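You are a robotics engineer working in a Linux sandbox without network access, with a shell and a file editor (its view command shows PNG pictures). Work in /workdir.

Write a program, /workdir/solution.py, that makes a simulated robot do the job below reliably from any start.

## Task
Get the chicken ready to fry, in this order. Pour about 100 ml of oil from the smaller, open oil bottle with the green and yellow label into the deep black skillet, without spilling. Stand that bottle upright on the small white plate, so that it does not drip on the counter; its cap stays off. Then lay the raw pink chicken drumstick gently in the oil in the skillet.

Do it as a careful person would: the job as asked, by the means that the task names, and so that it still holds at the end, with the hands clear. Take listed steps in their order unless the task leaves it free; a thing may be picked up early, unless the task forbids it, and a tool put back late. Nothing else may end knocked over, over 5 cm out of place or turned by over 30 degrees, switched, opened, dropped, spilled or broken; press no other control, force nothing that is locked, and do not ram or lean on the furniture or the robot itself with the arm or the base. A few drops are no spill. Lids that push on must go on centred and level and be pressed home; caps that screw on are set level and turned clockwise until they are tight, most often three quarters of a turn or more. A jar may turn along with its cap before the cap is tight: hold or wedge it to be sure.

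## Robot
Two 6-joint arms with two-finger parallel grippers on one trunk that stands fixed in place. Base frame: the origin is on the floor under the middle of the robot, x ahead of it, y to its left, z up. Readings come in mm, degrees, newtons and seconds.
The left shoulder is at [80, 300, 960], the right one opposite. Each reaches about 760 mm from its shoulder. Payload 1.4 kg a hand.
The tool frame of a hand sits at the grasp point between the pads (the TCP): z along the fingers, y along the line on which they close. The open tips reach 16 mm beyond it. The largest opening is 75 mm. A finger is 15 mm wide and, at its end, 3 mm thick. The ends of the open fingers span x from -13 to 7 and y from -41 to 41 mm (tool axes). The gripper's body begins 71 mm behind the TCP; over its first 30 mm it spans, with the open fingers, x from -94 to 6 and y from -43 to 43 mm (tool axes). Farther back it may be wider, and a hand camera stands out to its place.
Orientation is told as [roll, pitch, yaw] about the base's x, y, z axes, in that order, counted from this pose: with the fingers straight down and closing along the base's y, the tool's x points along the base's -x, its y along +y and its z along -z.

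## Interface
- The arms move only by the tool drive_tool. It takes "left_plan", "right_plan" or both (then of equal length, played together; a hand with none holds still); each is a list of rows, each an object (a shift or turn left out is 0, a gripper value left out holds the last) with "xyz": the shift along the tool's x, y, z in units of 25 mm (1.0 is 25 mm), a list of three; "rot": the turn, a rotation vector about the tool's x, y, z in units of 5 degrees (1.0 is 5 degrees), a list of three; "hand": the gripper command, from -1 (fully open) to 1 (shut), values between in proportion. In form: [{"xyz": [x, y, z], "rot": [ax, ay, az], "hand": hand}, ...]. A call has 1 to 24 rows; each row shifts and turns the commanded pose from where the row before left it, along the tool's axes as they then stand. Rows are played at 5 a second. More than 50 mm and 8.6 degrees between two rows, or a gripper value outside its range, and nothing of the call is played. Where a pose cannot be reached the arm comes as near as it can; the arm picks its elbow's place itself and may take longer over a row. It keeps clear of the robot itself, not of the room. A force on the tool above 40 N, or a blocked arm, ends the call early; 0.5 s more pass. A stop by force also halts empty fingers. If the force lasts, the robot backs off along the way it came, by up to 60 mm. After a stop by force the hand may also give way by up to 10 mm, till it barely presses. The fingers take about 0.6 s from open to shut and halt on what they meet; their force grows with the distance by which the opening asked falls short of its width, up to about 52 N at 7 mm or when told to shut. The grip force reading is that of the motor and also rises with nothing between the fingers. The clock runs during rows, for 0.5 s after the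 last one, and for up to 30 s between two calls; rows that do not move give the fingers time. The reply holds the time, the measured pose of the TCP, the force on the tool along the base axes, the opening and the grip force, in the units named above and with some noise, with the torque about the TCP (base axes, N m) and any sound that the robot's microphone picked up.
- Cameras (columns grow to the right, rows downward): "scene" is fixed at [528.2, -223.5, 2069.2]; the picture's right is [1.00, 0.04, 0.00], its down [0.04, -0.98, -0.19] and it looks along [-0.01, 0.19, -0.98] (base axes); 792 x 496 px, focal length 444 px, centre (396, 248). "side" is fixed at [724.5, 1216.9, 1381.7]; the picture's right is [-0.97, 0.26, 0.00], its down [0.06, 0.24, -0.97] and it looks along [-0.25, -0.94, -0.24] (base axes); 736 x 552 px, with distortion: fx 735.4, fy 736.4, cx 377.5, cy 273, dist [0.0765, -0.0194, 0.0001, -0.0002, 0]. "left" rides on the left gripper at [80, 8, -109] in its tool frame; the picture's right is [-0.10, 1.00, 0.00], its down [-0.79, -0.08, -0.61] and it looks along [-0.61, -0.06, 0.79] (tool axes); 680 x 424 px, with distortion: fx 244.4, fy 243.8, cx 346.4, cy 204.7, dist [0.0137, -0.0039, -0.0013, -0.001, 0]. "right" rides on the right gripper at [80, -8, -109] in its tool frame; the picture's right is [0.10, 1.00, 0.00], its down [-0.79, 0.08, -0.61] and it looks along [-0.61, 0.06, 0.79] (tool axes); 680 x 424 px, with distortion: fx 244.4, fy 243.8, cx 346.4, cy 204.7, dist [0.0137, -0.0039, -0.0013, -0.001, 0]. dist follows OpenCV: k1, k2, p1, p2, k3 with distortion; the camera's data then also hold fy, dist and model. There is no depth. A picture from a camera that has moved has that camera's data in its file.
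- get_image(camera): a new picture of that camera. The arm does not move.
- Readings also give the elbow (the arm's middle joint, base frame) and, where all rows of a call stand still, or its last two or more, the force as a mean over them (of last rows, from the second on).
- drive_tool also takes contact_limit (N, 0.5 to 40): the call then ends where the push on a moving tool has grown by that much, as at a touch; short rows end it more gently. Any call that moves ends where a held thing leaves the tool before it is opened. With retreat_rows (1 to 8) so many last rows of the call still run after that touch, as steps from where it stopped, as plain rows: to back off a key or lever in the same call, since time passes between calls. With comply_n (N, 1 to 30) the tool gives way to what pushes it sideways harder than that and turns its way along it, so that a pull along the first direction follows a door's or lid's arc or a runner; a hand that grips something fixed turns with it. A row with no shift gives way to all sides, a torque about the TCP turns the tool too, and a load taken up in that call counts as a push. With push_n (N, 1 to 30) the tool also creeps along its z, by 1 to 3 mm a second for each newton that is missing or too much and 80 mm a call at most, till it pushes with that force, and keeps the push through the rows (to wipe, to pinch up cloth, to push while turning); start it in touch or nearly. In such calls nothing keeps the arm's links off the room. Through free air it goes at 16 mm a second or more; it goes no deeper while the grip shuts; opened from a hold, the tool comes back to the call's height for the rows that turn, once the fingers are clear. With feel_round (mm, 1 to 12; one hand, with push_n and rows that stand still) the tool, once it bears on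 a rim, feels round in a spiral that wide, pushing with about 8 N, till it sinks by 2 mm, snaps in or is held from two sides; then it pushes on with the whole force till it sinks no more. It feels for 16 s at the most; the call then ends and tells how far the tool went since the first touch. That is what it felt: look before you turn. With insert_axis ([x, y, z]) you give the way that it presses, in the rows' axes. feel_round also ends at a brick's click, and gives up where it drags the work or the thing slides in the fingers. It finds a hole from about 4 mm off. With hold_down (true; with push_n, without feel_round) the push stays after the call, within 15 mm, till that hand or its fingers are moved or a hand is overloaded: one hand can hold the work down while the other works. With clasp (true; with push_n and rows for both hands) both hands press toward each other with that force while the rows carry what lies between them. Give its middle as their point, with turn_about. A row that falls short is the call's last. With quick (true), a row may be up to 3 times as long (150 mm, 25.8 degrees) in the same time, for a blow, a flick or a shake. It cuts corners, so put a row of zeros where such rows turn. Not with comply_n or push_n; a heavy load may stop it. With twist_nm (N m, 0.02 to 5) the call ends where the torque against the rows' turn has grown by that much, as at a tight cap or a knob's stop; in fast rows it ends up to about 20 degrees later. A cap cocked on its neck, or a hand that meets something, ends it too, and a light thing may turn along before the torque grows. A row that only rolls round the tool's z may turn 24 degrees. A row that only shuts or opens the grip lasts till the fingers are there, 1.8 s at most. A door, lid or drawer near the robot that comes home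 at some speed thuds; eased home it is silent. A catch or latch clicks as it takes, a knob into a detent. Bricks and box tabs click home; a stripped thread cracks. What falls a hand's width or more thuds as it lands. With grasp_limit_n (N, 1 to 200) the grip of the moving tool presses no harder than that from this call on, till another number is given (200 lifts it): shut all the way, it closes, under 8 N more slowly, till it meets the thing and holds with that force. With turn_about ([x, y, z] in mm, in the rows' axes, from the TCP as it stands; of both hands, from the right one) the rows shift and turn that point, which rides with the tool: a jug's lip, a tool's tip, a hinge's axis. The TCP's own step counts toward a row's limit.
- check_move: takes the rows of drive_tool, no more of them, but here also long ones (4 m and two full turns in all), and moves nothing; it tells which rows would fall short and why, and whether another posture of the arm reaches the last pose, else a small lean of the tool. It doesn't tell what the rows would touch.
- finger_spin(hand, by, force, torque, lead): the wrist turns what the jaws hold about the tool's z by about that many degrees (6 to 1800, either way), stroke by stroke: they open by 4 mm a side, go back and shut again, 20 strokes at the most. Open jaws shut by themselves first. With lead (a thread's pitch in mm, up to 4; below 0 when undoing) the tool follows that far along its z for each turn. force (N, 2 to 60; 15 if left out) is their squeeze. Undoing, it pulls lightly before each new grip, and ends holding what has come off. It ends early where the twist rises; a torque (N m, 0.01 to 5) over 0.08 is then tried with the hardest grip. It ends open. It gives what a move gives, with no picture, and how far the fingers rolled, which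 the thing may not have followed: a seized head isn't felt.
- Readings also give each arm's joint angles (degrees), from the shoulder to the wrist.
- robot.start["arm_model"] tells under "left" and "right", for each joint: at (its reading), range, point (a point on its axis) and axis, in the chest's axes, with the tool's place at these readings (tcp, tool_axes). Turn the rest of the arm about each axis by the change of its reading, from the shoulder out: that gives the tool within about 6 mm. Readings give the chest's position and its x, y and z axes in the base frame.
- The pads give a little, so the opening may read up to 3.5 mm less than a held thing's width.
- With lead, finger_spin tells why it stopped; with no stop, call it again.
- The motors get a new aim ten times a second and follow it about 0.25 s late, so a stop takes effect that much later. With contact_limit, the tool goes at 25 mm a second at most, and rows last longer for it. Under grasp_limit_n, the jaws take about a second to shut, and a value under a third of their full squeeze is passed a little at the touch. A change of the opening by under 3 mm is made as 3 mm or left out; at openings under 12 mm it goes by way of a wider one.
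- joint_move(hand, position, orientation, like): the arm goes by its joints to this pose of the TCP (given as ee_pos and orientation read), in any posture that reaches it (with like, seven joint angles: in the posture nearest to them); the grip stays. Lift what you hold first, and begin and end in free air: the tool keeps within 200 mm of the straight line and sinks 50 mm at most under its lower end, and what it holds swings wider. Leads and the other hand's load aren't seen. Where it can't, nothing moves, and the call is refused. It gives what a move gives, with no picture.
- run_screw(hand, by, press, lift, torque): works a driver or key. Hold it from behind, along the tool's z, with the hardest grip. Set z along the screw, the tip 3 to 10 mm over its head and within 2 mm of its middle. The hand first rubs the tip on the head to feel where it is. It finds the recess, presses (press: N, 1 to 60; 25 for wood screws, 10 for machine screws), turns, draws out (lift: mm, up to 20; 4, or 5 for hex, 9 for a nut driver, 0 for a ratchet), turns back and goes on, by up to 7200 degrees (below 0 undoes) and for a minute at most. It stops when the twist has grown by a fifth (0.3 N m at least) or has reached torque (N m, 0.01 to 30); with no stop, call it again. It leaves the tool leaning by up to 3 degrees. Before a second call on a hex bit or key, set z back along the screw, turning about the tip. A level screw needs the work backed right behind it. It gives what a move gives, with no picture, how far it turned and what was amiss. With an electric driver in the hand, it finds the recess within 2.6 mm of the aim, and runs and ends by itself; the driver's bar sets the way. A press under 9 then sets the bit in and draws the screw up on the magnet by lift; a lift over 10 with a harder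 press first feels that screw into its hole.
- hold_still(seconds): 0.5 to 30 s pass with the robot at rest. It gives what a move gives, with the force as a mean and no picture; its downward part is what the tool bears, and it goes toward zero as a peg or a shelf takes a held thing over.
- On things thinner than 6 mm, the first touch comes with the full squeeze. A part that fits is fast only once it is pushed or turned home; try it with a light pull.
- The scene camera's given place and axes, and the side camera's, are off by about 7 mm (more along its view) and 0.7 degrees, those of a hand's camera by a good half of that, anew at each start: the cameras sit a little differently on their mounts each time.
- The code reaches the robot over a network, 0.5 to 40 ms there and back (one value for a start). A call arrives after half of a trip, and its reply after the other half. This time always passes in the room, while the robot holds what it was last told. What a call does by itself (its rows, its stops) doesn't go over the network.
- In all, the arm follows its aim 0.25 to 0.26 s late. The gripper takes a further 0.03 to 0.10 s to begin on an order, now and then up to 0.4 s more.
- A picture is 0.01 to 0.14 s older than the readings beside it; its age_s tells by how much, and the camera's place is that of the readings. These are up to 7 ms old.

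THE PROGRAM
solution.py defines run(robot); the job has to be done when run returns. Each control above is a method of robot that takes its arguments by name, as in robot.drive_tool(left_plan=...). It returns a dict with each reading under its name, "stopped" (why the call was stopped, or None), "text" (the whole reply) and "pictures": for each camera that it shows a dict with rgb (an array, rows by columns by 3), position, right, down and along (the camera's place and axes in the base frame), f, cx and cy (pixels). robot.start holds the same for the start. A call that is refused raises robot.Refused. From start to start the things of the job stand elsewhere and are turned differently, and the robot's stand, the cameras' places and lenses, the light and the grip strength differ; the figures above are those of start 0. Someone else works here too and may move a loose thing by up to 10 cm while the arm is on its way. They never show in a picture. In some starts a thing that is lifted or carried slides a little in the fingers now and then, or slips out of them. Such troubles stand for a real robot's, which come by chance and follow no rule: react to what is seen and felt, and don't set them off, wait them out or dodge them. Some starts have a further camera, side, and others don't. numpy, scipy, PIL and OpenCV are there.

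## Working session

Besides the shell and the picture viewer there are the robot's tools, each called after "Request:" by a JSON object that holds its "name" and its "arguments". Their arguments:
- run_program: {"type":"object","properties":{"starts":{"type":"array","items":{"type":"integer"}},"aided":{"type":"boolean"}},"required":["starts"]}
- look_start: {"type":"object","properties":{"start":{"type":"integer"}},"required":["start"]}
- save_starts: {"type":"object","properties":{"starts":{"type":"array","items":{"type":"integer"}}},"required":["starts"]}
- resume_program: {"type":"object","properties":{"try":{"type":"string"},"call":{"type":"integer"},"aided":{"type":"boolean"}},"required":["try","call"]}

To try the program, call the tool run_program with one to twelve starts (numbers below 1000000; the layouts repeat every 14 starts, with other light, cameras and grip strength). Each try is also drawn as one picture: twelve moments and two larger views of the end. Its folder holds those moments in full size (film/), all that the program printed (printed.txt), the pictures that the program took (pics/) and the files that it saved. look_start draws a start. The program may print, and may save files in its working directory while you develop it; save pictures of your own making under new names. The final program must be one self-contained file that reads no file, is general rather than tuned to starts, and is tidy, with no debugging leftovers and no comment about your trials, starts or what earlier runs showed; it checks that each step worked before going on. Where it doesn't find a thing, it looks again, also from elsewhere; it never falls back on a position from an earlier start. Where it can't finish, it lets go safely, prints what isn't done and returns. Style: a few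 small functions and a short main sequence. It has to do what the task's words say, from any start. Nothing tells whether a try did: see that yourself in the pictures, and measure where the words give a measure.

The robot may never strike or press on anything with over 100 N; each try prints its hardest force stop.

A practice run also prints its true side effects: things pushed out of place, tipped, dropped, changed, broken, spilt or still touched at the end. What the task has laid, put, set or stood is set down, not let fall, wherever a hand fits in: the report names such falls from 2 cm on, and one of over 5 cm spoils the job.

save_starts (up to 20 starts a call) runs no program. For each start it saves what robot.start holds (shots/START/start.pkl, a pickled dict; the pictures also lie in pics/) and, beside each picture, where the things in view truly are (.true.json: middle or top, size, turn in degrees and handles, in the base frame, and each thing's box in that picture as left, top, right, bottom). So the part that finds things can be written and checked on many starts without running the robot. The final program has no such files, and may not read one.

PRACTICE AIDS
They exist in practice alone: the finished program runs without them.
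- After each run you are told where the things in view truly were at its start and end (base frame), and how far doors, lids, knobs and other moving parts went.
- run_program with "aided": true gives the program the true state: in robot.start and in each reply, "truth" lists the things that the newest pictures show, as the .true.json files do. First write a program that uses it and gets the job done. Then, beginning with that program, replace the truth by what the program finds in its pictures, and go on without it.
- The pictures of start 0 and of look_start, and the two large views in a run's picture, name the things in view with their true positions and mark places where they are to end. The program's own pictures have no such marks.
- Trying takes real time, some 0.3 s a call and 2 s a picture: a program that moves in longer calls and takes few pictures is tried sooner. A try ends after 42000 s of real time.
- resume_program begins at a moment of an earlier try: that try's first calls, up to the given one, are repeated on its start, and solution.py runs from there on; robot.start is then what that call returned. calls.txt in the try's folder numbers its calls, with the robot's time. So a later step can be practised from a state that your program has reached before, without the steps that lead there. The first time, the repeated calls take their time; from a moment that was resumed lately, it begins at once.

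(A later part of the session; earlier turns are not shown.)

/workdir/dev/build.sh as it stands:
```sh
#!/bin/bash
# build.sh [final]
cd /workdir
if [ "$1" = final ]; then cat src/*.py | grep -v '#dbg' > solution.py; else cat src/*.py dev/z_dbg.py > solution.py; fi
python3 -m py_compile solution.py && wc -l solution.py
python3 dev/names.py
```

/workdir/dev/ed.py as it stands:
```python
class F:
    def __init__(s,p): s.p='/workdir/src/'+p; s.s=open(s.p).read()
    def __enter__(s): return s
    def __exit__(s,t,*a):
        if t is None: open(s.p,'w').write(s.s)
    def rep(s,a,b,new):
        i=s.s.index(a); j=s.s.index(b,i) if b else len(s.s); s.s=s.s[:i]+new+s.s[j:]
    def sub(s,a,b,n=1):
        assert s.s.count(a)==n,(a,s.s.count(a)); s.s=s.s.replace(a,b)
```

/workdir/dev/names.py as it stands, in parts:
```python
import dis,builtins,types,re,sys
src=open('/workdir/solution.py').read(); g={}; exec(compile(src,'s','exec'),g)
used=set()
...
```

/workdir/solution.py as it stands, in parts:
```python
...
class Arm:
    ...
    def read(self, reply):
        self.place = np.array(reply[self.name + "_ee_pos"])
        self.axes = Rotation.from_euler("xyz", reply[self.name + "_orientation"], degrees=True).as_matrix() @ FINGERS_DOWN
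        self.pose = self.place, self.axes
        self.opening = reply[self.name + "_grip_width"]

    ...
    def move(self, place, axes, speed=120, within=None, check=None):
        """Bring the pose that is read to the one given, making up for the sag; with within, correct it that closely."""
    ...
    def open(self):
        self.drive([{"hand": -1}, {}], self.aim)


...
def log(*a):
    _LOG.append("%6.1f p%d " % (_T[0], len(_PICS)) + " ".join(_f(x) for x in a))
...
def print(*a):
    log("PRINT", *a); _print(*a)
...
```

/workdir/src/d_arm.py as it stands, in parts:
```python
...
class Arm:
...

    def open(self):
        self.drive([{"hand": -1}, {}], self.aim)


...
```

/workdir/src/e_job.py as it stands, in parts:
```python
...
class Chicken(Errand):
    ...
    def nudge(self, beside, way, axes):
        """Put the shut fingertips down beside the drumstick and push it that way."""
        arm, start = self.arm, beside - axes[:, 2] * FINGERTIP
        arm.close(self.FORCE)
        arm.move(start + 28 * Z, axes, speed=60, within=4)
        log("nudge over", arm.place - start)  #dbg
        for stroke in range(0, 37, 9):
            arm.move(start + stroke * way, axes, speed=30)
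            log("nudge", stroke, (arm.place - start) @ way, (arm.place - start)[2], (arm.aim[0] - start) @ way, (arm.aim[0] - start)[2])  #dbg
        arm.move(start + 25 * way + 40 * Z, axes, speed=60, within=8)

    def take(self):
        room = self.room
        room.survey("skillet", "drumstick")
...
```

```bash
cd /workdir; grep -h " nudge 36 " runs/034_start*/log.txt | wc -l; python3 - <<'EOF'
exec(open('/workdir/dev/ed.py').read())
with F('e_job.py') as f:
    f.sub('''        """Put the shut fingertips down beside the drumstick and push it that way."""''','''        """Put the shut fingertips down beside the drumstick and push it that way, unless they ride on the tray's rim."""''')
    f.sub('''(arm.aim[0] - start)[2])  #dbg
        arm.move(start + 25 * way + 40 * Z, axes, speed=60, within=8)
''','''(arm.aim[0] - start)[2])  #dbg
            if stroke > 9 and arm.place[2] > start[2] + 6:
                break
        arm.move(arm.place - 8 * way + 40 * Z, axes, speed=60, within=8)
''')
EOF
dev/build.sh final; diff dev/solution_029_030.py solution.py; awk '{ if (length($0)>125) print FILENAME": "FNR": "length($0) }' solution.py
```

```text
16
1128 solution.py
unused: []
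23a24
> TRAY_HEIGHT = 28
43c44
<     return v / np.linalg.norm(v, axis=-1, keepdims=True)
---
>     return v / np.maximum(np.linalg.norm(v, axis=-1, keepdims=True), 1e-12)
222a224,242
> def find_rim(view, place, way):
>     """Distance and direction from a place on the drumstick to the dark tray's outer edge beside it, if that is near.
> 
>     The edge is a line that is lighter outside along all its length. From outside the tray it is the wall's foot.
>     """
>     gaps, skews = np.arange(24, 76.0), np.arange(-45, 46, 3)
>     lines = place + np.vstack(circle(heading(way) + skews)[:, None] * np.arange(-32.5, 33)[:, None])
>     best = 0.3, np.inf, np.zeros(3)
>     for outward in np.cross(Z, way), np.cross(way, Z):
>         height = TRAY_HEIGHT * ((view.place - place) @ outward < 0)
>         inner, outer = (view.colours(view.project(lines + height * Z + np.outer(gaps + step, outward)[:, None])).mean(axis=2)
>                         for step in (-3, 3))
>         thirds = np.nan_to_num(np.log((outer + 10) / (inner + 10))).reshape(len(gaps), len(skews), 3, -1).mean(axis=3)
>         contrast = thirds.min(axis=2)
>         gap, skew = np.unravel_index(contrast.argmax(), contrast.shape)
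>         best = max(best, (contrast.max(), gaps[gap] - abs(skews[skew]) / 4, outward), key=lambda edge: edge[0])
>     return best[1:]
> 
> 
379a400
> 
955a977
> RIM_ROOM, FINGER_PLAY, FINGERTIP = 56, 8, 16
1018a1041,1051
>     def nudge(self, beside, way, axes):
>         """Put the shut fingertips down beside the drumstick and push it that way, unless they ride on the tray's rim."""
>         arm, start = self.arm, beside - axes[:, 2] * FINGERTIP
>         arm.close(self.FORCE)
>         arm.move(start + 28 * Z, axes, speed=60, within=4)
>         for stroke in range(0, 37, 9):
>             arm.move(start + stroke * way, axes, speed=30)
>             if stroke > 9 and arm.place[2] > start[2] + 6:
>                 break
>         arm.move(arm.place - 8 * way + 40 * Z, axes, speed=60, within=8)
> 
1023,1024c1056,1058
<         dip, lean, bone = self.hold
<         meat, yaw = room["drumstick"] + DRUMSTICK_MIDDLE * Z, heading(room.seen["drumstick"].way)
---
>         (dip, lean, bone), (spot, way) = self.hold, room.seen["drumstick"]
>         gap, outward = find_rim(room.view(), spot + BALANCE * way, way)
>         meat, yaw = room["drumstick"] + DRUMSTICK_MIDDLE * Z, heading(way)
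1029c1063
<         arm.move(meat + BALANCE * circle(yaw) + axes @ NEAR_LOOK, axes, speed=80, within=6)
---
>         arm.move(meat + BALANCE * way + axes @ NEAR_LOOK, axes, speed=80, within=6)
1031,1032c1065,1069
<         room.shift = (meat - room.seen["drumstick"].place) * (X + Y)
<         place = meat + BALANCE * circle(yaw) + Z * (2 + abs(lean) / 4)
---
>         room.shift = (meat - spot) * (X + Y)
>         if gap < RIM_ROOM - FINGER_PLAY:
>             self.nudge(meat + (BALANCE + 6) * way + np.clip(gap - 6, 22, 32) * outward, -outward, axes)
>             raise Again("the drumstick lay too near the tray's rim for a finger to pass")
>         place = meat + BALANCE * way - max(0, RIM_ROOM - gap) * outward + Z * (2 + abs(lean) / 4)
1061c1098,1102
<         set_down(self.arm, place, axes)
---
>         try:
>             set_down(self.arm, place, axes)
>         except Again:
>             self.put_back()
>             raise
solution.py: 278: 128
solution.py: 461: 126
solution.py: 574: 127
```

```bash
cd /workdir; (python3 dev/mock.py 0 77 2>&1 | cut -c1-260 > dev/o1.txt &  python3 dev/mock.py 77 154 2>&1 | cut -c1-400 > dev/o2.txt; wait); cat dev/o1.txt dev/o2.txt
```

```text
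<string>:861: RuntimeWarning: invalid value encountered in arccos
4 L4 move bottle - bottle by [67. 37.] ml 0 ['Not done: pour the oil, stand the bottle on the plate, lay the drumstick in the oil (the right arm has no room for the approach).']
13 L13 move bottle - bottle by [ 73. -25.] ml 0 ['Not done: pour the oil, stand the bottle on the plate, lay the drumstick in the oil (the right arm has no room for the approach).']
41 L13 move skillet bottle skillet by [ 42. -81.] ml 95 ['Not done: lay the drumstick in the oil (no arm can bring the drumstick to the skillet).']
67 L11 move plate bottle plate by [69. 43.] ml 100 ['Not done: stand the bottle on the plate, lay the drumstick in the oil (the left arm has no room for the approach).']
{'move bottle -': '12/14', 'move drumstick -': '14/14', 'move skillet bottle': '13/14', 'move skillet drumstick': '14/14', 'move plate bottle': '13/14', 'slip bottle': '7/7', 'slip drumstick': '0/0', 'stop': '0/0', 'refuse': '0/0', 'slide early': '0/0', 'slide
<string>:861: RuntimeWarning: invalid value encountered in arccos
{'move bottle -': '0/0', 'move drumstick -': '0/0', 'move skillet bottle': '0/0', 'move skillet drumstick': '0/0', 'move plate bottle': '0/0', 'slip bottle': '7/7', 'slip drumstick': '14/14', 'stop': '14/14', 'refuse': '14/14', 'slide early': '14/14', 'slide late': '14/14'}
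```

```bash
cd /workdir; python3 - <<'EOF'
p='/workdir/src/c_close.py'
s=open(p).read().rstrip('\n')+'\n\n'
open(p,'w').write(s)
EOF
head -3 src/d_arm.py | cat -A | cut -c1-80; dev/build.sh final; sed -n 394,404p solution.py; python3 - <<'EOF'
import re
s=open('/workdir/solution.py').read()
print(len(re.findall(r'\n\n\n\n',s)), 'log(' in s.replace('np.log(',''), 'open(' in s.replace('.open(','').replace('def open(',''))
EOF
```

```text
# ---------------------------------------------------------------- the arms$
$
# Joints: base yaw, shoulder, elbow and wrist pitch (each from the line of the l
1127 solution.py
unused: []
    """Middle of the drumstick's meat, if it shows so near to where it is expected."""
    offsets = itertools.product(np.linspace(-0.6, 0.6, 5) * within, repeat=2)
    fits = [fit_meat(view, expected + view.axes[:, :2] @ offset, yaw) for offset in offsets]
    fits = [(met, place) for met, place in fits if np.linalg.norm(place - expected) < within]
    return max([(0.55, None)] + fits, key=lambda fit: fit[0])[1]

# ---------------------------------------------------------------- the arms

# Joints: base yaw, shoulder, elbow and wrist pitch (each from the line of the link before), wrist yaw, roll.
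JOINT_LOW, JOINT_HIGH = np.array([[-140, -84, 22, -85, -85, -114], [140, 114, 158, 85, 85, 114]])
SHOULDER_OUT, UPPER_ARM, FOREARM, WRIST_LINK = 20, 264, 252.2, 74
0 False False
```

```bash
cd /workdir; echo >> src/c_close.py; dev/build.sh final; cp solution.py dev/solution_035.py; cp -r src dev/src_bak6; md5sum solution.py
```

```text
1128 solution.py
unused: []
598bd8d20f39ebbbd97f6a7d6a13a2bb  solution.py
```

Request:
{"name": "run_program", "arguments": {"starts": [316,317,318,319,320,321,322,323], "aided": false}}

```text
start 316: the program ran to its end; ended at 177 s after 167 calls; force stops 0; side effects: none; picture: runs/035_start316/film.png
truly, at the start (base frame, mm): oil bottle middle [565.0, -79.0, 1031.0], turned 0.0 degrees; deep skillet middle [691.0, 89.0, 962.0], turned 0.0 degrees; side plate middle [532.0, -345.0, 925.0], turned 28.0 degrees; chicken drumstick middle [532.0, 387.0, 938.0], turned 0.0 degrees; chicken tray middle [550.0, 430.0, 929.0], turned 90.0 degrees; right baking cupboard drawer middle [587.0, -358.0, 783.0], slid to 0.0 (shut 0.0, open 360.0); right pan cupboard drawer middle [587.0, 420.0, 783.0], slid to 0.0 (shut 0.0, open 360.0); biscuit middle [448.0, 635.0, 931.0]; sour cream tub middle [550.0, -600.0, 954.0], turned 0.0 degrees; lid middle [550.0, -600.0, 991.0], turned 0.0 degrees; left baking cupboard drawer middle [587.0, 17.0, 783.0], slid to 0.0 (shut 0.0, open 360.0); biscuit middle [567.0, 631.0, 931.0]
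truly, at the end (base frame, mm): oil bottle middle [519.0, -343.0, 1038.0], turned -27.0 degrees; deep skillet middle [691.0, 89.0, 962.0], turned 0.0 degrees; side plate middle [532.0, -345.0, 925.0], turned 28.0 degrees; chicken drumstick middle [559.0, 83.0, 939.0], turned -25.0 degrees; chicken tray middle [550.0, 430.0, 929.0], turned 90.0 degrees; lid middle [550.0, -600.0, 991.0], turned 0.0 degrees; biscuit middle [448.0, 635.0, 931.0]; sour cream tub middle [550.0, -600.0, 954.0], turned 0.0 degrees
truly, parts that move: right baking cupboard drawer slides from 0 (shut) to 360 (open) mm: 0 at the start, 0 to 0 on the way, 0 at the end; right pan cupboard drawer slides from 0 (shut) to 360 (open) mm: 0 at the start, 0 to 0 on the way, 0 at the end; left baking cupboard drawer slides from 0 (shut) to 360 (open) mm: 0 at the start, 0 to 0 on the way, 0 at the end
Poured about 98 ml.

start 317: the program ran to its end; ended at 173 s after 153 calls; force stops 0; side effects: none; picture: runs/035_start317/film.png
truly, at the start (base frame, mm): oil bottle middle [515.0, -129.0, 1031.0], turned 0.0 degrees; deep skillet middle [641.0, 39.0, 962.0], turned 0.0 degrees; side plate middle [479.0, -322.0, 925.0], turned -66.0 degrees; chicken drumstick middle [482.0, 337.0, 938.0], turned 0.0 degrees; chicken tray middle [500.0, 380.0, 929.0], turned 90.0 degrees; biscuit middle [398.0, 585.0, 931.0]; lid middle [500.0, -650.0, 991.0], turned 0.0 degrees; sour cream tub middle [500.0, -650.0, 954.0], turned 0.0 degrees; right pan cupboard drawer middle [537.0, 370.0, 783.0], slid to 0.0 (shut 0.0, open 360.0); biscuit middle [517.0, 581.0, 931.0]; right baking cupboard drawer middle [537.0, -408.0, 783.0], slid to 0.0 (shut 0.0, open 360.0); biscuit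 middle [398.0, 680.0, 931.0]; biscuit middle [514.0, 678.0, 931.0]
truly, at the end (base frame, mm): oil bottle middle [467.0, -318.0, 1038.0], turned -21.0 degrees; deep skillet middle [641.0, 39.0, 962.0], turned 0.0 degrees; side plate middle [479.0, -322.0, 925.0], turned -67.0 degrees; chicken drumstick middle [518.0, 47.0, 939.0], turned -29.0 degrees; chicken tray middle [500.0, 379.0, 929.0], turned 90.0 degrees; biscuit middle [398.0, 585.0, 931.0]; biscuit middle [517.0, 581.0, 931.0]; lid middle [500.0, -650.0, 991.0], turned 0.0 degrees; sour cream tub middle [500.0, -650.0, 954.0], turned 0.0 degrees; biscuit middle [398.0, 680.0, 931.0]; right baking cupboard drawer middle [537.0, -408.0, 783.0], slid to 0.0 (shut 0.0, open 360.0); right pan cupboard drawer middle [537.0, 370.0, 783.0], slid to 0.0 (shut 0.0, open 360.0)
truly, parts that move: right pan cupboard drawer slides from 0 (shut) to 360 (open) mm: 0 at the start, 0 to 0 on the way, 0 at the end; right baking cupboard drawer slides from 0 (shut) to 360 (open) mm: 0 at the start, 0 to 0 on the way, 0 at the end; left baking cupboard drawer slides from 0 (shut) to 360 (open) mm: 0 at the start, 0 to 0 on the way, 0 at the end
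Poured about 98 ml.

start 318: the program ran to its end; ended at 179 s after 172 calls; force stops 0; side effects: none; picture: runs/035_start318/film.png
truly, at the start (base frame, mm): oil bottle middle [437.0, -154.0, 1031.0], turned 78.0 degrees; deep skillet middle [691.0, 39.0, 962.0], turned 0.0 degrees; side plate middle [495.0, -352.0, 925.0], turned -2.0 degrees; chicken drumstick middle [532.0, 337.0, 938.0], turned 0.0 degrees; chicken tray middle [550.0, 380.0, 929.0], turned 90.0 degrees; right pan cupboard drawer middle [587.0, 370.0, 783.0], slid to 0.0 (shut 0.0, open 360.0); biscuit middle [448.0, 585.0, 931.0]; right baking cupboard drawer middle [587.0, -408.0, 783.0], slid to 0.0 (shut 0.0, open 360.0); left baking cupboard drawer middle [587.0, -33.0, 783.0], slid to 0.0 (shut 0.0, open 360.0); biscuit middle [567.0, 581.0, 931.0]; biscuit middle [448.0, 680.0, 931.0]
truly, at the end (base frame, mm): oil bottle middle [487.0, -351.0, 1038.0], turned 46.0 degrees; deep skillet middle [691.0, 39.0, 962.0], turned 0.0 degrees; side plate middle [495.0, -352.0, 925.0], turned -2.0 degrees; chicken drumstick middle [570.0, 48.0, 939.0], turned -29.0 degrees; chicken tray middle [550.0, 380.0, 929.0], turned 90.0 degrees; biscuit middle [448.0, 585.0, 931.0]; biscuit middle [567.0, 581.0, 931.0]; biscuit middle [448.0, 680.0, 931.0]; lid middle [550.0, -650.0, 991.0], turned 0.0 degrees
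truly, parts that move: right pan cupboard drawer slides from 0 (shut) to 360 (open) mm: 0 at the start, 0 to 0 on the way, 0 at the end; right baking cupboard drawer slides from 0 (shut) to 360 (open) mm: 0 at the start, 0 to 0 on the way, 0 at the end; left baking cupboard drawer slides from 0 (shut) to 360 (open) mm: 0 at the start, 0 to 0 on the way, 0 at the end
Poured about 97 ml.

start 319: the program ran to its end; ended at 154 s after 144 calls; force stops 0; side effects: none; picture: runs/035_start319/film.png
truly, at the start (base frame, mm): oil bottle middle [561.0, 309.0, 1031.0], turned 45.0 degrees; deep skillet middle [531.0, 516.0, 962.0], turned 45.0 degrees; side plate middle [705.0, 144.0, 925.0], turned -116.0 degrees; chicken drumstick middle [209.0, 614.0, 938.0], turned 45.0 degrees; chicken tray middle [191.0, 658.0, 929.0], turned 135.0 degrees; right pan cupboard drawer middle [224.0, 677.0, 783.0], slid to 0.0 (shut 0.0, open 360.0); left baking cupboard drawer middle [509.0, 392.0, 783.0], slid to 0.0 (shut 0.0, open 360.0); biscuit middle [-26.0, 730.0, 931.0]; biscuit middle [61.0, 811.0, 931.0]
truly, at the end (base frame, mm): oil bottle middle [699.0, 151.0, 1038.0], turned 17.0 degrees; deep skillet middle [531.0, 516.0, 962.0], turned 45.0 degrees; side plate middle [705.0, 144.0, 925.0], turned -116.0 degrees; chicken drumstick middle [430.0, 463.0, 939.0], turned -13.0 degrees; chicken tray middle [192.0, 658.0, 929.0], turned 135.0 degrees; left baking cupboard drawer middle [509.0, 392.0, 783.0], slid to 0.0 (shut 0.0, open 360.0)
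truly, parts that move: right pan cupboard drawer slides from 0 (shut) to 360 (open) mm: 0 at the start, 0 to 0 on the way, 0 at the end; left baking cupboard drawer slides from 0 (shut) to 360 (open) mm: 0 at the start, 0 to 0 on the way, 0 at the end; right baking cupboard drawer slides from 0 (shut) to 360 (open) mm: 0 at the start, 0 to 0 on the way, 0 at the end
Poured about 97 ml.

start 320: the program ran to its end; ended at 211 s after 188 calls; force stops 0; side effects: none; picture: runs/035_start320/film.png
truly, at the start (base frame, mm): oil bottle middle [309.0, -561.0, 1031.0], turned -45.0 degrees; deep skillet middle [516.0, -531.0, 962.0], turned -45.0 degrees; side plate middle [128.0, -650.0, 925.0], turned 103.0 degrees; chicken drumstick middle [614.0, -209.0, 938.0], turned -45.0 degrees; left baking cupboard drawer middle [392.0, -509.0, 783.0], slid to 0.0 (shut 0.0, open 360.0); wooden spoon middle [382.0, -877.0, 923.0], turned 138.0 degrees; potato masher middle [297.0, -948.0, 945.0], turned 131.0 degrees
truly, at the end (base frame, mm): oil bottle middle [134.0, -641.0, 1038.0], turned -79.0 degrees; deep skillet middle [516.0, -531.0, 962.0], turned -45.0 degrees; side plate middle [128.0, -650.0, 925.0], turned 103.0 degrees; chicken drumstick middle [423.0, -457.0, 931.0], turned 12.0 degrees; left baking cupboard drawer middle [392.0, -509.0, 783.0], slid to 0.0 (shut 0.0, open 360.0); chicken tray middle [658.0, -191.0, 929.0], turned 45.0 degrees
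truly, parts that move: left baking cupboard drawer slides from 0 (shut) to 360 (open) mm: 0 at the start, 0 to 0 on the way, 0 at the end; right pan cupboard drawer slides from 0 (shut) to 360 (open) mm: 0 at the start, 0 to 0 on the way, 0 at the end; left pan cupboard drawer slides from 0 (shut) to 360 (open) mm: 0 at the start, 0 to 0 on the way, 0 at the end
Poured about 97 ml.
lay: stopped in row 15 (right hand): the held thing left the tool; the commanded pose is now the measured one

start 321: the program ran to its end; ended at 184 s after 169 calls; force stops 0; side effects: none; picture: runs/035_start321/film.png
truly, at the start (base frame, mm): oil bottle middle [704.0, -155.0, 1031.0], turned 8.0 degrees; deep skillet middle [741.0, 39.0, 962.0], turned 0.0 degrees; side plate middle [580.0, -352.0, 925.0], turned 140.0 degrees; chicken drumstick middle [582.0, 337.0, 938.0], turned 0.0 degrees; chicken tray middle [600.0, 380.0, 929.0], turned 90.0 degrees; biscuit middle [498.0, 585.0, 931.0]; right pan cupboard drawer middle [637.0, 370.0, 783.0], slid to 0.0 (shut 0.0, open 360.0); right baking cupboard drawer middle [637.0, -408.0, 783.0], slid to 0.0 (shut 0.0, open 360.0); biscuit middle [617.0, 581.0, 931.0]; biscuit middle [498.0, 680.0, 931.0]; left baking cupboard drawer middle [637.0, -33.0, 783.0], slid to 0.0 (shut 0.0, open 360.0)
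truly, at the end (base frame, mm): oil bottle middle [582.0, -359.0, 1038.0], turned -23.0 degrees; deep skillet middle [741.0, 39.0, 962.0], turned 0.0 degrees; side plate middle [580.0, -352.0, 925.0], turned 140.0 degrees; chicken drumstick middle [608.0, 16.0, 939.0], turned -10.0 degrees; biscuit middle [498.0, 585.0, 931.0]; chicken tray middle [600.0, 379.0, 929.0], turned 90.0 degrees
truly, parts that move: right pan cupboard drawer slides from 0 (shut) to 360 (open) mm: 0 at the start, 0 to 0 on the way, 0 at the end; right baking cupboard drawer slides from 0 (shut) to 360 (open) mm: 0 at the start, 0 to 0 on the way, 0 at the end; left baking cupboard drawer slides from 0 (shut) to 360 (open) mm: 0 at the start, 0 to 0 on the way, 0 at the end; left pan cupboard drawer slides from 0 (shut) to 360 (open) mm: 0 at the start, 0 to 0 on the way, 0 at the end
Poured about 98 ml.

start 322: the program ran to its end; ended at 178 s after 166 calls; force stops 0; side effects: none; picture: runs/035_start322/film.png
truly, at the start (base frame, mm): oil bottle middle [492.0, -184.0, 1031.0], turned -31.0 degrees; deep skillet middle [691.0, 39.0, 962.0], turned 0.0 degrees; side plate middle [514.0, -379.0, 925.0], turned 104.0 degrees; chicken drumstick middle [532.0, 337.0, 938.0], turned 0.0 degrees; chicken tray middle [550.0, 380.0, 929.0], turned 90.0 degrees; right pan cupboard drawer middle [587.0, 370.0, 783.0], slid to 0.0 (shut 0.0, open 360.0); right baking cupboard drawer middle [587.0, -408.0, 783.0], slid to 0.0 (shut 0.0, open 360.0); biscuit middle [448.0, 585.0, 931.0]; biscuit middle [567.0, 581.0, 931.0]; left baking cupboard drawer middle [587.0, -33.0, 783.0], slid to 0.0 (shut 0.0, open 360.0); biscuit middle [448.0, 680.0, 931.0]; sour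 cream tub middle [550.0, -650.0, 954.0], turned 0.0 degrees; lid middle [550.0, -650.0, 991.0], turned 0.0 degrees
truly, at the end (base frame, mm): oil bottle middle [507.0, -387.0, 1038.0], turned -56.0 degrees; deep skillet middle [691.0, 39.0, 962.0], turned 0.0 degrees; side plate middle [514.0, -379.0, 925.0], turned 104.0 degrees; chicken drumstick middle [566.0, 41.0, 939.0], turned -29.0 degrees; chicken tray middle [550.0, 380.0, 929.0], turned 90.0 degrees; biscuit middle [448.0, 585.0, 931.0]; lid middle [550.0, -650.0, 991.0], turned 0.0 degrees; biscuit middle [567.0, 581.0, 931.0]; biscuit middle [448.0, 680.0, 931.0]
truly, parts that move: right pan cupboard drawer slides from 0 (shut) to 360 (open) mm: 0 at the start, 0 to 0 on the way, 0 at the end; right baking cupboard drawer slides from 0 (shut) to 360 (open) mm: 0 at the start, 0 to 0 on the way, 0 at the end; left baking cupboard drawer slides from 0 (shut) to 360 (open) mm: 0 at the start, 0 to 0 on the way, 0 at the end
Poured about 101 ml.

start 323: the program ran to its end; ended at 204 s after 188 calls; force stops 0; side effects: none; picture: runs/035_start323/film.png
truly, at the start (base frame, mm): oil bottle middle [525.0, -205.0, 1031.0], turned -9.0 degrees; deep skillet middle [641.0, -11.0, 962.0], turned 0.0 degrees; side plate middle [482.0, -403.0, 925.0], turned -167.0 degrees; chicken drumstick middle [482.0, 287.0, 938.0], turned 0.0 degrees; chicken tray middle [500.0, 330.0, 929.0], turned 90.0 degrees; biscuit middle [398.0, 535.0, 931.0]; biscuit middle [517.0, 531.0, 931.0]; right pan cupboard drawer middle [537.0, 320.0, 783.0], slid to 0.0 (shut 0.0, open 360.0); lid middle [500.0, -700.0, 991.0], turned 0.0 degrees; biscuit middle [398.0, 630.0, 931.0];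 sour cream tub middle [500.0, -700.0, 954.0], turned 0.0 degrees; right baking cupboard drawer middle [537.0, -458.0, 783.0], slid to 0.0 (shut 0.0, open 360.0); biscuit middle [514.0, 628.0, 931.0]; baking sheet middle [462.0, 678.0, 926.0], turned -1.0 degrees; biscuit middle [396.0, 726.0, 931.0]
truly, at the end (base frame, mm): oil bottle middle [481.0, -407.0, 1038.0], turned -31.0 degrees; deep skillet middle [641.0, -11.0, 962.0], turned 0.0 degrees; side plate middle [482.0, -403.0, 925.0], turned -167.0 degrees; chicken drumstick middle [537.0, 32.0, 939.0], turned -66.0 degrees; chicken tray middle [504.0, 328.0, 929.0], turned 89.0 degrees; biscuit middle [398.0, 535.0, 931.0]; biscuit middle [517.0, 531.0, 931.0]; biscuit middle [398.0, 630.0, 931.0]; biscuit middle [514.0, 628.0, 931.0]; right pan cupboard drawer middle [537.0, 320.0, 783.0], slid to 0.0 (shut 0.0, open 360.0); baking sheet middle [462.0, 678.0, 926.0], turned -1.0 degrees; biscuit middle [396.0, 726.0, 931.0]; lid middle [500.0, -700.0, 991.0], turned 0.0 degrees
truly, parts that move: right pan cupboard drawer slides from 0 (shut) to 360 (open) mm: 0 at the start, 0 to 0 on the way, 0 at the end; right baking cupboard drawer slides from 0 (shut) to 360 (open) mm: 0 at the start, 0 to 0 on the way, 0 at the end; left baking cupboard drawer slides from 0 (shut) to 360 (open) mm: 0 at the start, 0 to 0 on the way, 0 at the end
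Poured about 95 ml.
lay: stopped in row 7 (left hand): the held thing left the tool; the commanded pose is now the measured one
```

View /workdir/runs/035_start320/film.png

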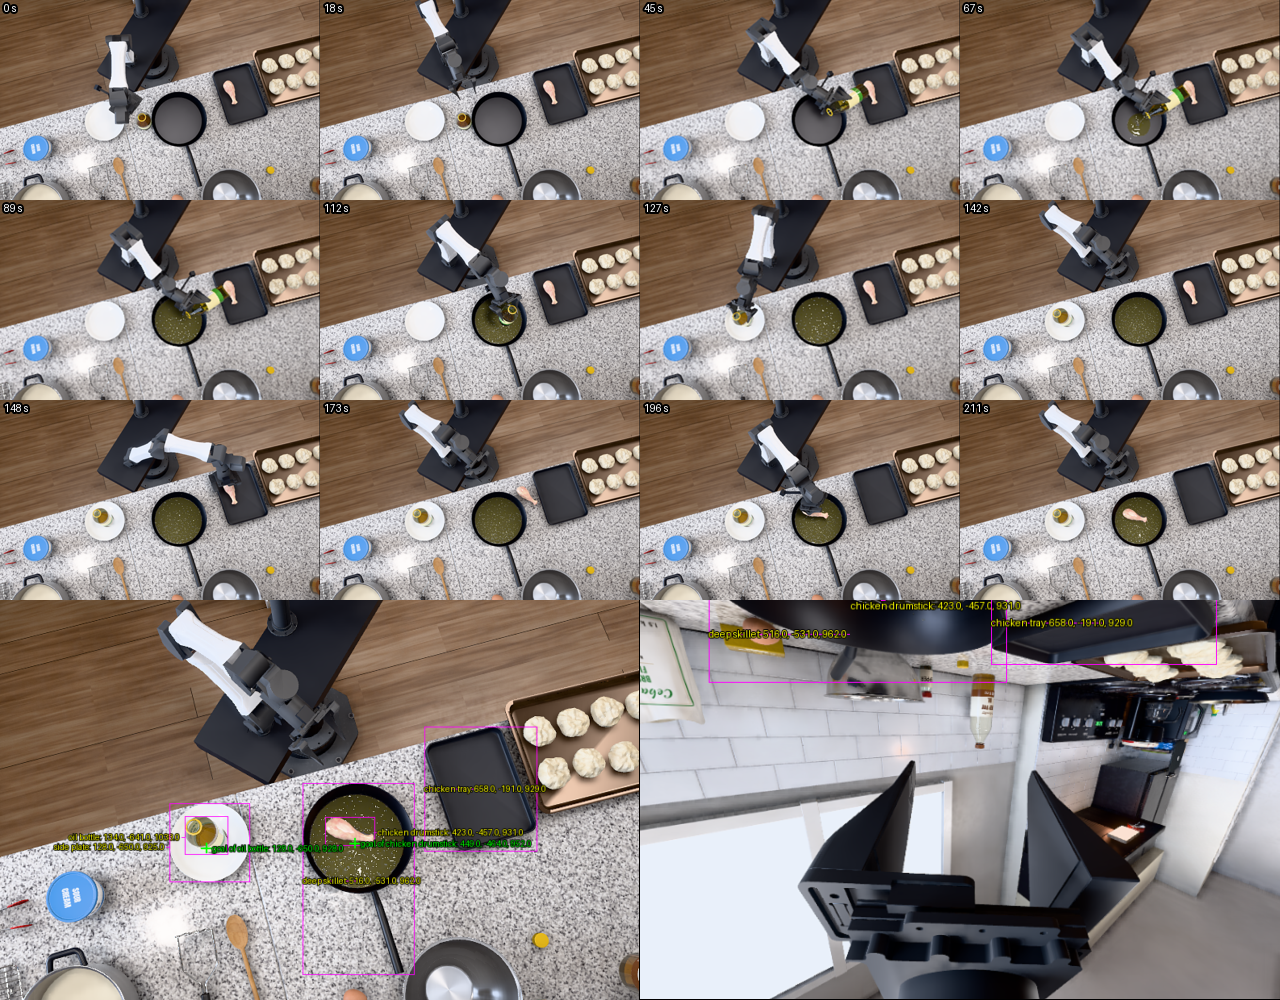

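```bash
cd /workdir; tail -62 runs/035_start320/calls.txt | cut -c1-170; ls runs/035_start320/pics | tail -25
```

```text
127 128.3 s drive_tool
128 129.5 s drive_tool
129 129.5 s get_image
130 131.0 s drive_tool
131 131.9 s drive_tool
132 134.2 s drive_tool
133 135.8 s drive_tool
134 136.7 s drive_tool
135 140.6 s drive_tool
136 140.7 s get_image
137 141.3 s get_image
138 141.6 s get_image
139 142.0 s get_image
140 143.0 s drive_tool
141 145.1 s drive_tool
142 145.2 s get_image
143 146.6 s drive_tool
144 146.6 s get_image
145 148.1 s drive_tool
146 148.1 s get_image
147 148.2 s get_image
148 151.0 s drive_tool
149 151.0 s get_image
150 153.4 s drive_tool
151 154.1 s drive_tool
152 155.4 s drive_tool
153 158.8 s drive_tool
154 161.7 s drive_tool
155 166.0 s drive_tool
156 167.5 s drive_tool
157 168.8 s drive_tool
158 169.7 s drive_tool
159 172.3 s drive_tool
160 172.3 s get_image
161 172.6 s get_image
162 173.0 s get_image
163 174.0 s drive_tool
164 175.9 s drive_tool
165 175.9 s get_image
166 177.4 s drive_tool
167 177.4 s get_image
168 178.5 s drive_tool
169 178.5 s get_image
170 178.6 s get_image
171 181.3 s drive_tool
172 181.3 s get_image
173 183.5 s drive_tool
174 184.3 s drive_tool
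175 185.4 s drive_tool
176 188.7 s drive_tool
177 191.5 s drive_tool
178 195.8 s drive_tool
179 195.9 s get_image
180 197.4 s drive_tool
181 199.8 s drive_tool
182 202.3 s drive_tool
183 203.7 s drive_tool
184 204.8 s drive_tool
185 206.9 s drive_tool
186 207.8 s drive_tool
187 210.6 s drive_tool
188 210.6 s get_image
163_scene.png
164_right.json
164_right.png
166_right.json
166_right.png
179_scene.json
179_scene.png
180_scene.json
180_scene.png
181_scene.json
181_scene.png
184_scene.json
184_scene.png
186_scene.json
186_scene.png
188_scene.json
188_scene.png
189_right.json
189_right.png
191_right.json
191_right.png
199_scene.json
199_scene.png
209_scene.json
209_scene.png
```

Request:
{"name": "run_program", "arguments": {"starts": [324,325,326,327,328,329,330,331], "aided": false}}

```text
start 324: the program ran to its end; ended at 168 s after 144 calls; force stops 0; side effects: none; picture: runs/036_start324/film.png
truly, at the start (base frame, mm): oil bottle middle [565.0, -179.0, 1031.0], turned 0.0 degrees; deep skillet middle [570.0, 61.0, 962.0], turned -176.0 degrees; side plate middle [535.0, -362.0, 925.0], turned -153.0 degrees; chicken drumstick middle [532.0, 287.0, 938.0], turned 0.0 degrees; chicken tray middle [550.0, 330.0, 929.0], turned 90.0 degrees; biscuit middle [448.0, 535.0, 931.0]; right pan cupboard drawer middle [587.0, 320.0, 783.0], slid to 0.0 (shut 0.0, open 360.0); right baking cupboard drawer middle [587.0, -458.0, 783.0], slid to 0.0 (shut 0.0, open 360.0); biscuit middle [567.0, 531.0, 931.0]; biscuit middle [448.0, 630.0, 931.0]; left baking cupboard drawer middle [587.0, -83.0, 783.0], slid to 0.0 (shut 0.0, open 360.0); biscuit middle [564.0, 628.0, 931.0]; baking sheet middle [512.0, 678.0, 926.0], turned -1.0 degrees
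truly, at the end (base frame, mm): oil bottle middle [533.0, -359.0, 1038.0], turned -24.0 degrees; deep skillet middle [570.0, 61.0, 962.0], turned -176.0 degrees; side plate middle [535.0, -362.0, 925.0], turned -153.0 degrees; chicken drumstick middle [642.0, 111.0, 939.0], turned -41.0 degrees; biscuit middle [448.0, 535.0, 931.0]; chicken tray middle [550.0, 331.0, 929.0], turned 90.0 degrees; biscuit middle [448.0, 630.0, 931.0]; biscuit middle [567.0, 531.0, 931.0]
truly, parts that move: right pan cupboard drawer slides from 0 (shut) to 360 (open) mm: 0 at the start, 0 to 0 on the way, 0 at the end; right baking cupboard drawer slides from 0 (shut) to 360 (open) mm: 0 at the start, 0 to 0 on the way, 0 at the end; left baking cupboard drawer slides from 0 (shut) to 360 (open) mm: 0 at the start, 0 to 0 on the way, 0 at the end
Poured about 95 ml.

start 325: the program ran to its end; ended at 173 s after 158 calls; force stops 0; side effects: none; picture: runs/036_start325/film.png
truly, at the start (base frame, mm): oil bottle middle [515.0, -179.0, 1031.0], turned 0.0 degrees; deep skillet middle [641.0, -11.0, 962.0], turned 0.0 degrees; side plate middle [519.0, -363.0, 925.0], turned 89.0 degrees; chicken drumstick middle [482.0, 287.0, 938.0], turned 0.0 degrees; chicken tray middle [500.0, 330.0, 929.0], turned 90.0 degrees; biscuit middle [398.0, 535.0, 931.0]; biscuit middle [517.0, 531.0, 931.0]; right pan cupboard drawer middle [537.0, 320.0, 783.0], slid to 0.0 (shut 0.0, open 360.0); lid middle [500.0, -700.0, 991.0], turned 0.0 degrees; biscuit middle [398.0, 630.0, 931.0]; sour cream tub middle [500.0, -700.0, 954.0], turned 0.0 degrees; right baking cupboard drawer middle [537.0, -458.0, 783.0], slid to 0.0 (shut 0.0, open 360.0); biscuit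 middle [514.0, 628.0, 931.0]; baking sheet middle [462.0, 678.0, 926.0], turned -1.0 degrees; biscuit middle [396.0, 726.0, 931.0]
truly, at the end (base frame, mm): oil bottle middle [512.0, -365.0, 1038.0], turned -22.0 degrees; deep skillet middle [641.0, -11.0, 962.0], turned 0.0 degrees; side plate middle [519.0, -363.0, 925.0], turned 89.0 degrees; chicken drumstick middle [522.0, -2.0, 939.0], turned -35.0 degrees; chicken tray middle [500.0, 330.0, 929.0], turned 90.0 degrees; biscuit middle [398.0, 535.0, 931.0]; biscuit middle [517.0, 531.0, 931.0]; biscuit middle [398.0, 630.0, 931.0]; biscuit middle [514.0, 628.0, 931.0]; right pan cupboard drawer middle [537.0, 320.0, 783.0], slid to 0.0 (shut 0.0, open 360.0); baking sheet middle [462.0, 678.0, 926.0], turned -1.0 degrees; lid middle [500.0, -700.0, 991.0], turned 0.0 degrees; biscuit middle [396.0, 726.0, 931.0]; right baking cupboard drawer middle [537.0, -458.0, 783.0], slid to 0.0 (shut 0.0, open 360.0)
truly, parts that move: right pan cupboard drawer slides from 0 (shut) to 360 (open) mm: 0 at the start, 0 to 0 on the way, 0 at the end; right baking cupboard drawer slides from 0 (shut) to 360 (open) mm: 0 at the start, 0 to 0 on the way, 0 at the end; left baking cupboard drawer slides from 0 (shut) to 360 (open) mm: 0 at the start, 0 to 0 on the way, 0 at the end
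Poured about 103 ml.

start 326: the program ran to its end; ended at 183 s after 163 calls; force stops 0; side effects: none; picture: runs/036_start326/film.png
truly, at the start (base frame, mm): oil bottle middle [672.0, -153.0, 1031.0], turned -18.0 degrees; deep skillet middle [691.0, 39.0, 962.0], turned 0.0 degrees; side plate middle [530.0, -381.0, 925.0], turned 142.0 degrees; chicken drumstick middle [532.0, 337.0, 938.0], turned 0.0 degrees; chicken tray middle [550.0, 380.0, 929.0], turned 90.0 degrees; right pan cupboard drawer middle [587.0, 370.0, 783.0], slid to 0.0 (shut 0.0, open 360.0); right baking cupboard drawer middle [587.0, -408.0, 783.0], slid to 0.0 (shut 0.0, open 360.0); biscuit middle [448.0, 585.0, 931.0]; biscuit middle [567.0, 581.0, 931.0]; left baking cupboard drawer middle [587.0, -33.0, 783.0], slid to 0.0 (shut 0.0, open 360.0); biscuit middle [448.0, 680.0, 931.0]; sour cream tub middle [550.0, -650.0, 954.0], turned 0.0 degrees; lid middle [550.0, -650.0, 991.0], turned 0.0 degrees
truly, at the end (base frame, mm): oil bottle middle [528.0, -385.0, 1038.0], turned -43.0 degrees; deep skillet middle [691.0, 39.0, 962.0], turned 0.0 degrees; side plate middle [530.0, -381.0, 925.0], turned 142.0 degrees; chicken drumstick middle [574.0, 33.0, 939.0], turned -28.0 degrees; chicken tray middle [550.0, 380.0, 929.0], turned 90.0 degrees; biscuit middle [448.0, 585.0, 931.0]; lid middle [550.0, -650.0, 991.0], turned 0.0 degrees; biscuit middle [567.0, 581.0, 931.0]; biscuit middle [448.0, 680.0, 931.0]; sour cream tub middle [550.0, -650.0, 954.0], turned 0.0 degrees
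truly, parts that move: right pan cupboard drawer slides from 0 (shut) to 360 (open) mm: 0 at the start, 0 to 0 on the way, 0 at the end; right baking cupboard drawer slides from 0 (shut) to 360 (open) mm: 0 at the start, 0 to 0 on the way, 0 at the end; left baking cupboard drawer slides from 0 (shut) to 360 (open) mm: 0 at the start, 0 to 0 on the way, 0 at the end
Poured about 98 ml.

start 327: the program ran to its end; ended at 167 s after 151 calls; force stops 0; side effects: none; picture: runs/036_start327/film.png
truly, at the start (base frame, mm): oil bottle middle [565.0, -79.0, 1031.0], turned 0.0 degrees; deep skillet middle [691.0, 89.0, 962.0], turned 0.0 degrees; side plate middle [536.0, -260.0, 925.0], turned 112.0 degrees; chicken drumstick middle [532.0, 387.0, 938.0], turned 0.0 degrees; chicken tray middle [550.0, 430.0, 929.0], turned 90.0 degrees; right baking cupboard drawer middle [587.0, -358.0, 783.0], slid to 0.0 (shut 0.0, open 360.0); right pan cupboard drawer middle [587.0, 420.0, 783.0], slid to 0.0 (shut 0.0, open 360.0); biscuit middle [448.0, 635.0, 931.0]; sour cream tub middle [550.0, -600.0, 954.0], turned 0.0 degrees; lid middle [550.0, -600.0, 991.0], turned 0.0 degrees; left baking cupboard drawer middle [587.0, 17.0, 783.0], slid to 0.0 (shut 0.0, open 360.0); biscuit middle [567.0, 631.0, 931.0]
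truly, at the end (base frame, mm): oil bottle middle [528.0, -259.0, 1038.0], turned -16.0 degrees; deep skillet middle [691.0, 89.0, 962.0], turned 0.0 degrees; side plate middle [536.0, -260.0, 925.0], turned 112.0 degrees; chicken drumstick middle [564.0, 81.0, 939.0], turned -22.0 degrees; chicken tray middle [550.0, 428.0, 929.0], turned 90.0 degrees; lid middle [550.0, -600.0, 991.0], turned 0.0 degrees; sour cream tub middle [550.0, -600.0, 954.0], turned 0.0 degrees; biscuit middle [448.0, 635.0, 931.0]; right baking cupboard drawer middle [587.0, -358.0, 783.0], slid to 0.0 (shut 0.0, open 360.0)
truly, parts that move: right baking cupboard drawer slides from 0 (shut) to 360 (open) mm: 0 at the start, 0 to 0 on the way, 0 at the end; right pan cupboard drawer slides from 0 (shut) to 360 (open) mm: 0 at the start, 0 to 0 on the way, 0 at the end; left baking cupboard drawer slides from 0 (shut) to 360 (open) mm: 0 at the start, 0 to 0 on the way, 0 at the end
Poured about 96 ml.

start 328: the program ran to its end; ended at 174 s after 158 calls; force stops 0; side effects: none; picture: runs/036_start328/film.png
truly, at the start (base frame, mm): oil bottle middle [565.0, -129.0, 1031.0], turned 0.0 degrees; deep skillet middle [691.0, 39.0, 962.0], turned 0.0 degrees; side plate middle [571.0, -303.0, 925.0], turned -89.0 degrees; chicken drumstick middle [534.0, 338.0, 938.0], turned 0.0 degrees; chicken tray middle [553.0, 382.0, 929.0], turned 90.0 degrees; right pan cupboard drawer middle [587.0, 370.0, 783.0], slid to 0.0 (shut 0.0, open 360.0); biscuit middle [448.0, 585.0, 931.0]; right baking cupboard drawer middle [587.0, -408.0, 783.0], slid to 0.0 (shut 0.0, open 360.0); biscuit middle [567.0, 581.0, 931.0]; left baking cupboard drawer middle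 [587.0, -33.0, 783.0], slid to 0.0 (shut 0.0, open 360.0); biscuit middle [448.0, 680.0, 931.0]; sour cream tub middle [550.0, -650.0, 954.0], turned 0.0 degrees; lid middle [550.0, -650.0, 991.0], turned 0.0 degrees
truly, at the end (base frame, mm): oil bottle middle [572.0, -299.0, 1038.0], turned -16.0 degrees; deep skillet middle [691.0, 39.0, 962.0], turned 0.0 degrees; side plate middle [571.0, -303.0, 925.0], turned -89.0 degrees; chicken drumstick middle [571.0, 51.0, 939.0], turned -29.0 degrees; chicken tray middle [553.0, 382.0, 929.0], turned 90.0 degrees; biscuit middle [448.0, 585.0, 931.0]; biscuit middle [567.0, 581.0, 931.0]; biscuit middle [448.0, 680.0, 931.0]; lid middle [550.0, -650.0, 991.0], turned 0.0 degrees; sour cream tub middle [550.0, -650.0, 954.0], turned 0.0 degrees; right pan cupboard drawer middle [587.0, 370.0, 783.0], slid to 0.0 (shut 0.0, open 360.0)
truly, parts that move: right pan cupboard drawer slides from 0 (shut) to 360 (open) mm: 0 at the start, 0 to 0 on the way, 0 at the end; right baking cupboard drawer slides from 0 (shut) to 360 (open) mm: 0 at the start, 0 to 0 on the way, 0 at the end; left baking cupboard drawer slides from 0 (shut) to 360 (open) mm: 0 at the start, 0 to 0 on the way, 0 at the end
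Poured about 98 ml.

start 329: the program ran to its end; ended at 187 s after 177 calls; force stops 0; side effects: none; picture: runs/036_start329/film.png
truly, at the start (base frame, mm): oil bottle middle [474.0, -198.0, 1031.0], turned 84.0 degrees; deep skillet middle [691.0, 39.0, 962.0], turned 0.0 degrees; side plate middle [530.0, -391.0, 925.0], turned -6.0 degrees; chicken drumstick middle [532.0, 337.0, 938.0], turned 0.0 degrees; chicken tray middle [550.0, 380.0, 929.0], turned 90.0 degrees; right pan cupboard drawer middle [587.0, 370.0, 783.0], slid to 0.0 (shut 0.0, open 360.0); right baking cupboard drawer middle [587.0, -408.0, 783.0], slid to 0.0 (shut 0.0, open 360.0); biscuit middle [448.0, 585.0, 931.0]; biscuit middle [567.0, 581.0, 931.0]; left baking cupboard drawer middle [587.0, -33.0, 783.0], slid to 0.0 (shut 0.0, open 360.0); biscuit middle [448.0, 680.0, 931.0]; sour cream tub middle [550.0, -650.0, 954.0], turned 0.0 degrees; lid middle [550.0, -650.0, 991.0], turned 0.0 degrees
truly, at the end (base frame, mm): oil bottle middle [521.0, -392.0, 1038.0], turned 60.0 degrees; deep skillet middle [691.0, 39.0, 962.0], turned 0.0 degrees; side plate middle [530.0, -391.0, 925.0], turned -6.0 degrees; chicken drumstick middle [568.0, 39.0, 939.0], turned -28.0 degrees; chicken tray middle [550.0, 379.0, 929.0], turned 90.0 degrees; biscuit middle [448.0, 585.0, 931.0]; biscuit middle [567.0, 581.0, 931.0]; lid middle [550.0, -650.0, 991.0], turned 0.0 degrees; biscuit middle [448.0, 680.0, 931.0]
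truly, parts that move: right pan cupboard drawer slides from 0 (shut) to 360 (open) mm: 0 at the start, 0 to 0 on the way, 0 at the end; right baking cupboard drawer slides from 0 (shut) to 360 (open) mm: 0 at the start, 0 to 0 on the way, 0 at the end; left baking cupboard drawer slides from 0 (shut) to 360 (open) mm: 0 at the start, 0 to 0 on the way, 0 at the end
Poured about 98 ml.

start 330: the program ran to its end; ended at 177 s after 164 calls; force stops 0; side effects: none; picture: runs/036_start330/film.png
truly, at the start (base frame, mm): oil bottle middle [565.0, -79.0, 1031.0], turned 0.0 degrees; deep skillet middle [691.0, 89.0, 962.0], turned 0.0 degrees; side plate middle [532.0, -345.0, 925.0], turned 28.0 degrees; chicken drumstick middle [532.0, 387.0, 938.0], turned 0.0 degrees; chicken tray middle [550.0, 430.0, 929.0], turned 90.0 degrees; right baking cupboard drawer middle [587.0, -358.0, 783.0], slid to 0.0 (shut 0.0, open 360.0); right pan cupboard drawer middle [587.0, 420.0, 783.0], slid to 0.0 (shut 0.0, open 360.0); biscuit middle [448.0, 635.0, 931.0]; sour cream tub middle [550.0, -600.0, 954.0], turned 0.0 degrees; lid middle [550.0, -600.0, 991.0], turned 0.0 degrees; left baking cupboard drawer middle [587.0, 17.0, 783.0], slid to 0.0 (shut 0.0, open 360.0); biscuit middle [567.0, 631.0, 931.0]
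truly, at the end (base frame, mm): oil bottle middle [527.0, -345.0, 1038.0], turned -20.0 degrees; deep skillet middle [691.0, 89.0, 962.0], turned 0.0 degrees; side plate middle [532.0, -345.0, 925.0], turned 28.0 degrees; chicken drumstick middle [567.0, 91.0, 939.0], turned -24.0 degrees; chicken tray middle [550.0, 430.0, 929.0], turned 90.0 degrees; lid middle [550.0, -600.0, 991.0], turned 0.0 degrees; biscuit middle [448.0, 635.0, 931.0]; sour cream tub middle [550.0, -600.0, 954.0], turned 0.0 degrees
truly, parts that move: right baking cupboard drawer slides from 0 (shut) to 360 (open) mm: 0 at the start, 0 to 0 on the way, 0 at the end; right pan cupboard drawer slides from 0 (shut) to 360 (open) mm: 0 at the start, 0 to 0 on the way, 0 at the end; left baking cupboard drawer slides from 0 (shut) to 360 (open) mm: 0 at the start, 0 to 0 on the way, 0 at the end
Poured about 95 ml.

start 331: the program ran to its end; ended at 173 s after 169 calls; force stops 0; side effects: none; picture: runs/036_start331/film.png
truly, at the start (base frame, mm): oil bottle middle [515.0, -129.0, 1031.0], turned 0.0 degrees; deep skillet middle [641.0, 39.0, 962.0], turned 0.0 degrees; side plate middle [479.0, -322.0, 925.0], turned -66.0 degrees; chicken drumstick middle [482.0, 337.0, 938.0], turned 0.0 degrees; chicken tray middle [500.0, 380.0, 929.0], turned 90.0 degrees; biscuit middle [398.0, 585.0, 931.0]; lid middle [500.0, -650.0, 991.0], turned 0.0 degrees; sour cream tub middle [500.0, -650.0, 954.0], turned 0.0 degrees; right pan cupboard drawer middle [537.0, 370.0, 783.0], slid to 0.0 (shut 0.0, open 360.0); biscuit middle [517.0, 581.0, 931.0]; right baking cupboard drawer middle [537.0, -408.0, 783.0], slid to 0.0 (shut 0.0, open 360.0); biscuit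 middle [398.0, 680.0, 931.0]; biscuit middle [514.0, 678.0, 931.0]
truly, at the end (base frame, mm): oil bottle middle [472.0, -313.0, 1038.0], turned -16.0 degrees; deep skillet middle [641.0, 39.0, 962.0], turned 0.0 degrees; side plate middle [479.0, -322.0, 925.0], turned -67.0 degrees; chicken drumstick middle [518.0, 46.0, 939.0], turned -30.0 degrees; chicken tray middle [500.0, 379.0, 929.0], turned 90.0 degrees; biscuit middle [398.0, 585.0, 931.0]; biscuit middle [517.0, 581.0, 931.0]; lid middle [500.0, -650.0, 991.0], turned 0.0 degrees; biscuit middle [398.0, 680.0, 931.0]; sour cream tub middle [500.0, -650.0, 954.0], turned 0.0 degrees; right baking cupboard drawer middle [537.0, -408.0, 783.0], slid to 0.0 (shut 0.0, open 360.0); right pan cupboard drawer middle [537.0, 370.0, 783.0], slid to 0.0 (shut 0.0, open 360.0)
truly, parts that move: right pan cupboard drawer slides from 0 (shut) to 360 (open) mm: 0 at the start, 0 to 0 on the way, 0 at the end; right baking cupboard drawer slides from 0 (shut) to 360 (open) mm: 0 at the start, 0 to 0 on the way, 0 at the end; left baking cupboard drawer slides from 0 (shut) to 360 (open) mm: 0 at the start, 0 to 0 on the way, 0 at the end
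Poured about 101 ml.
```

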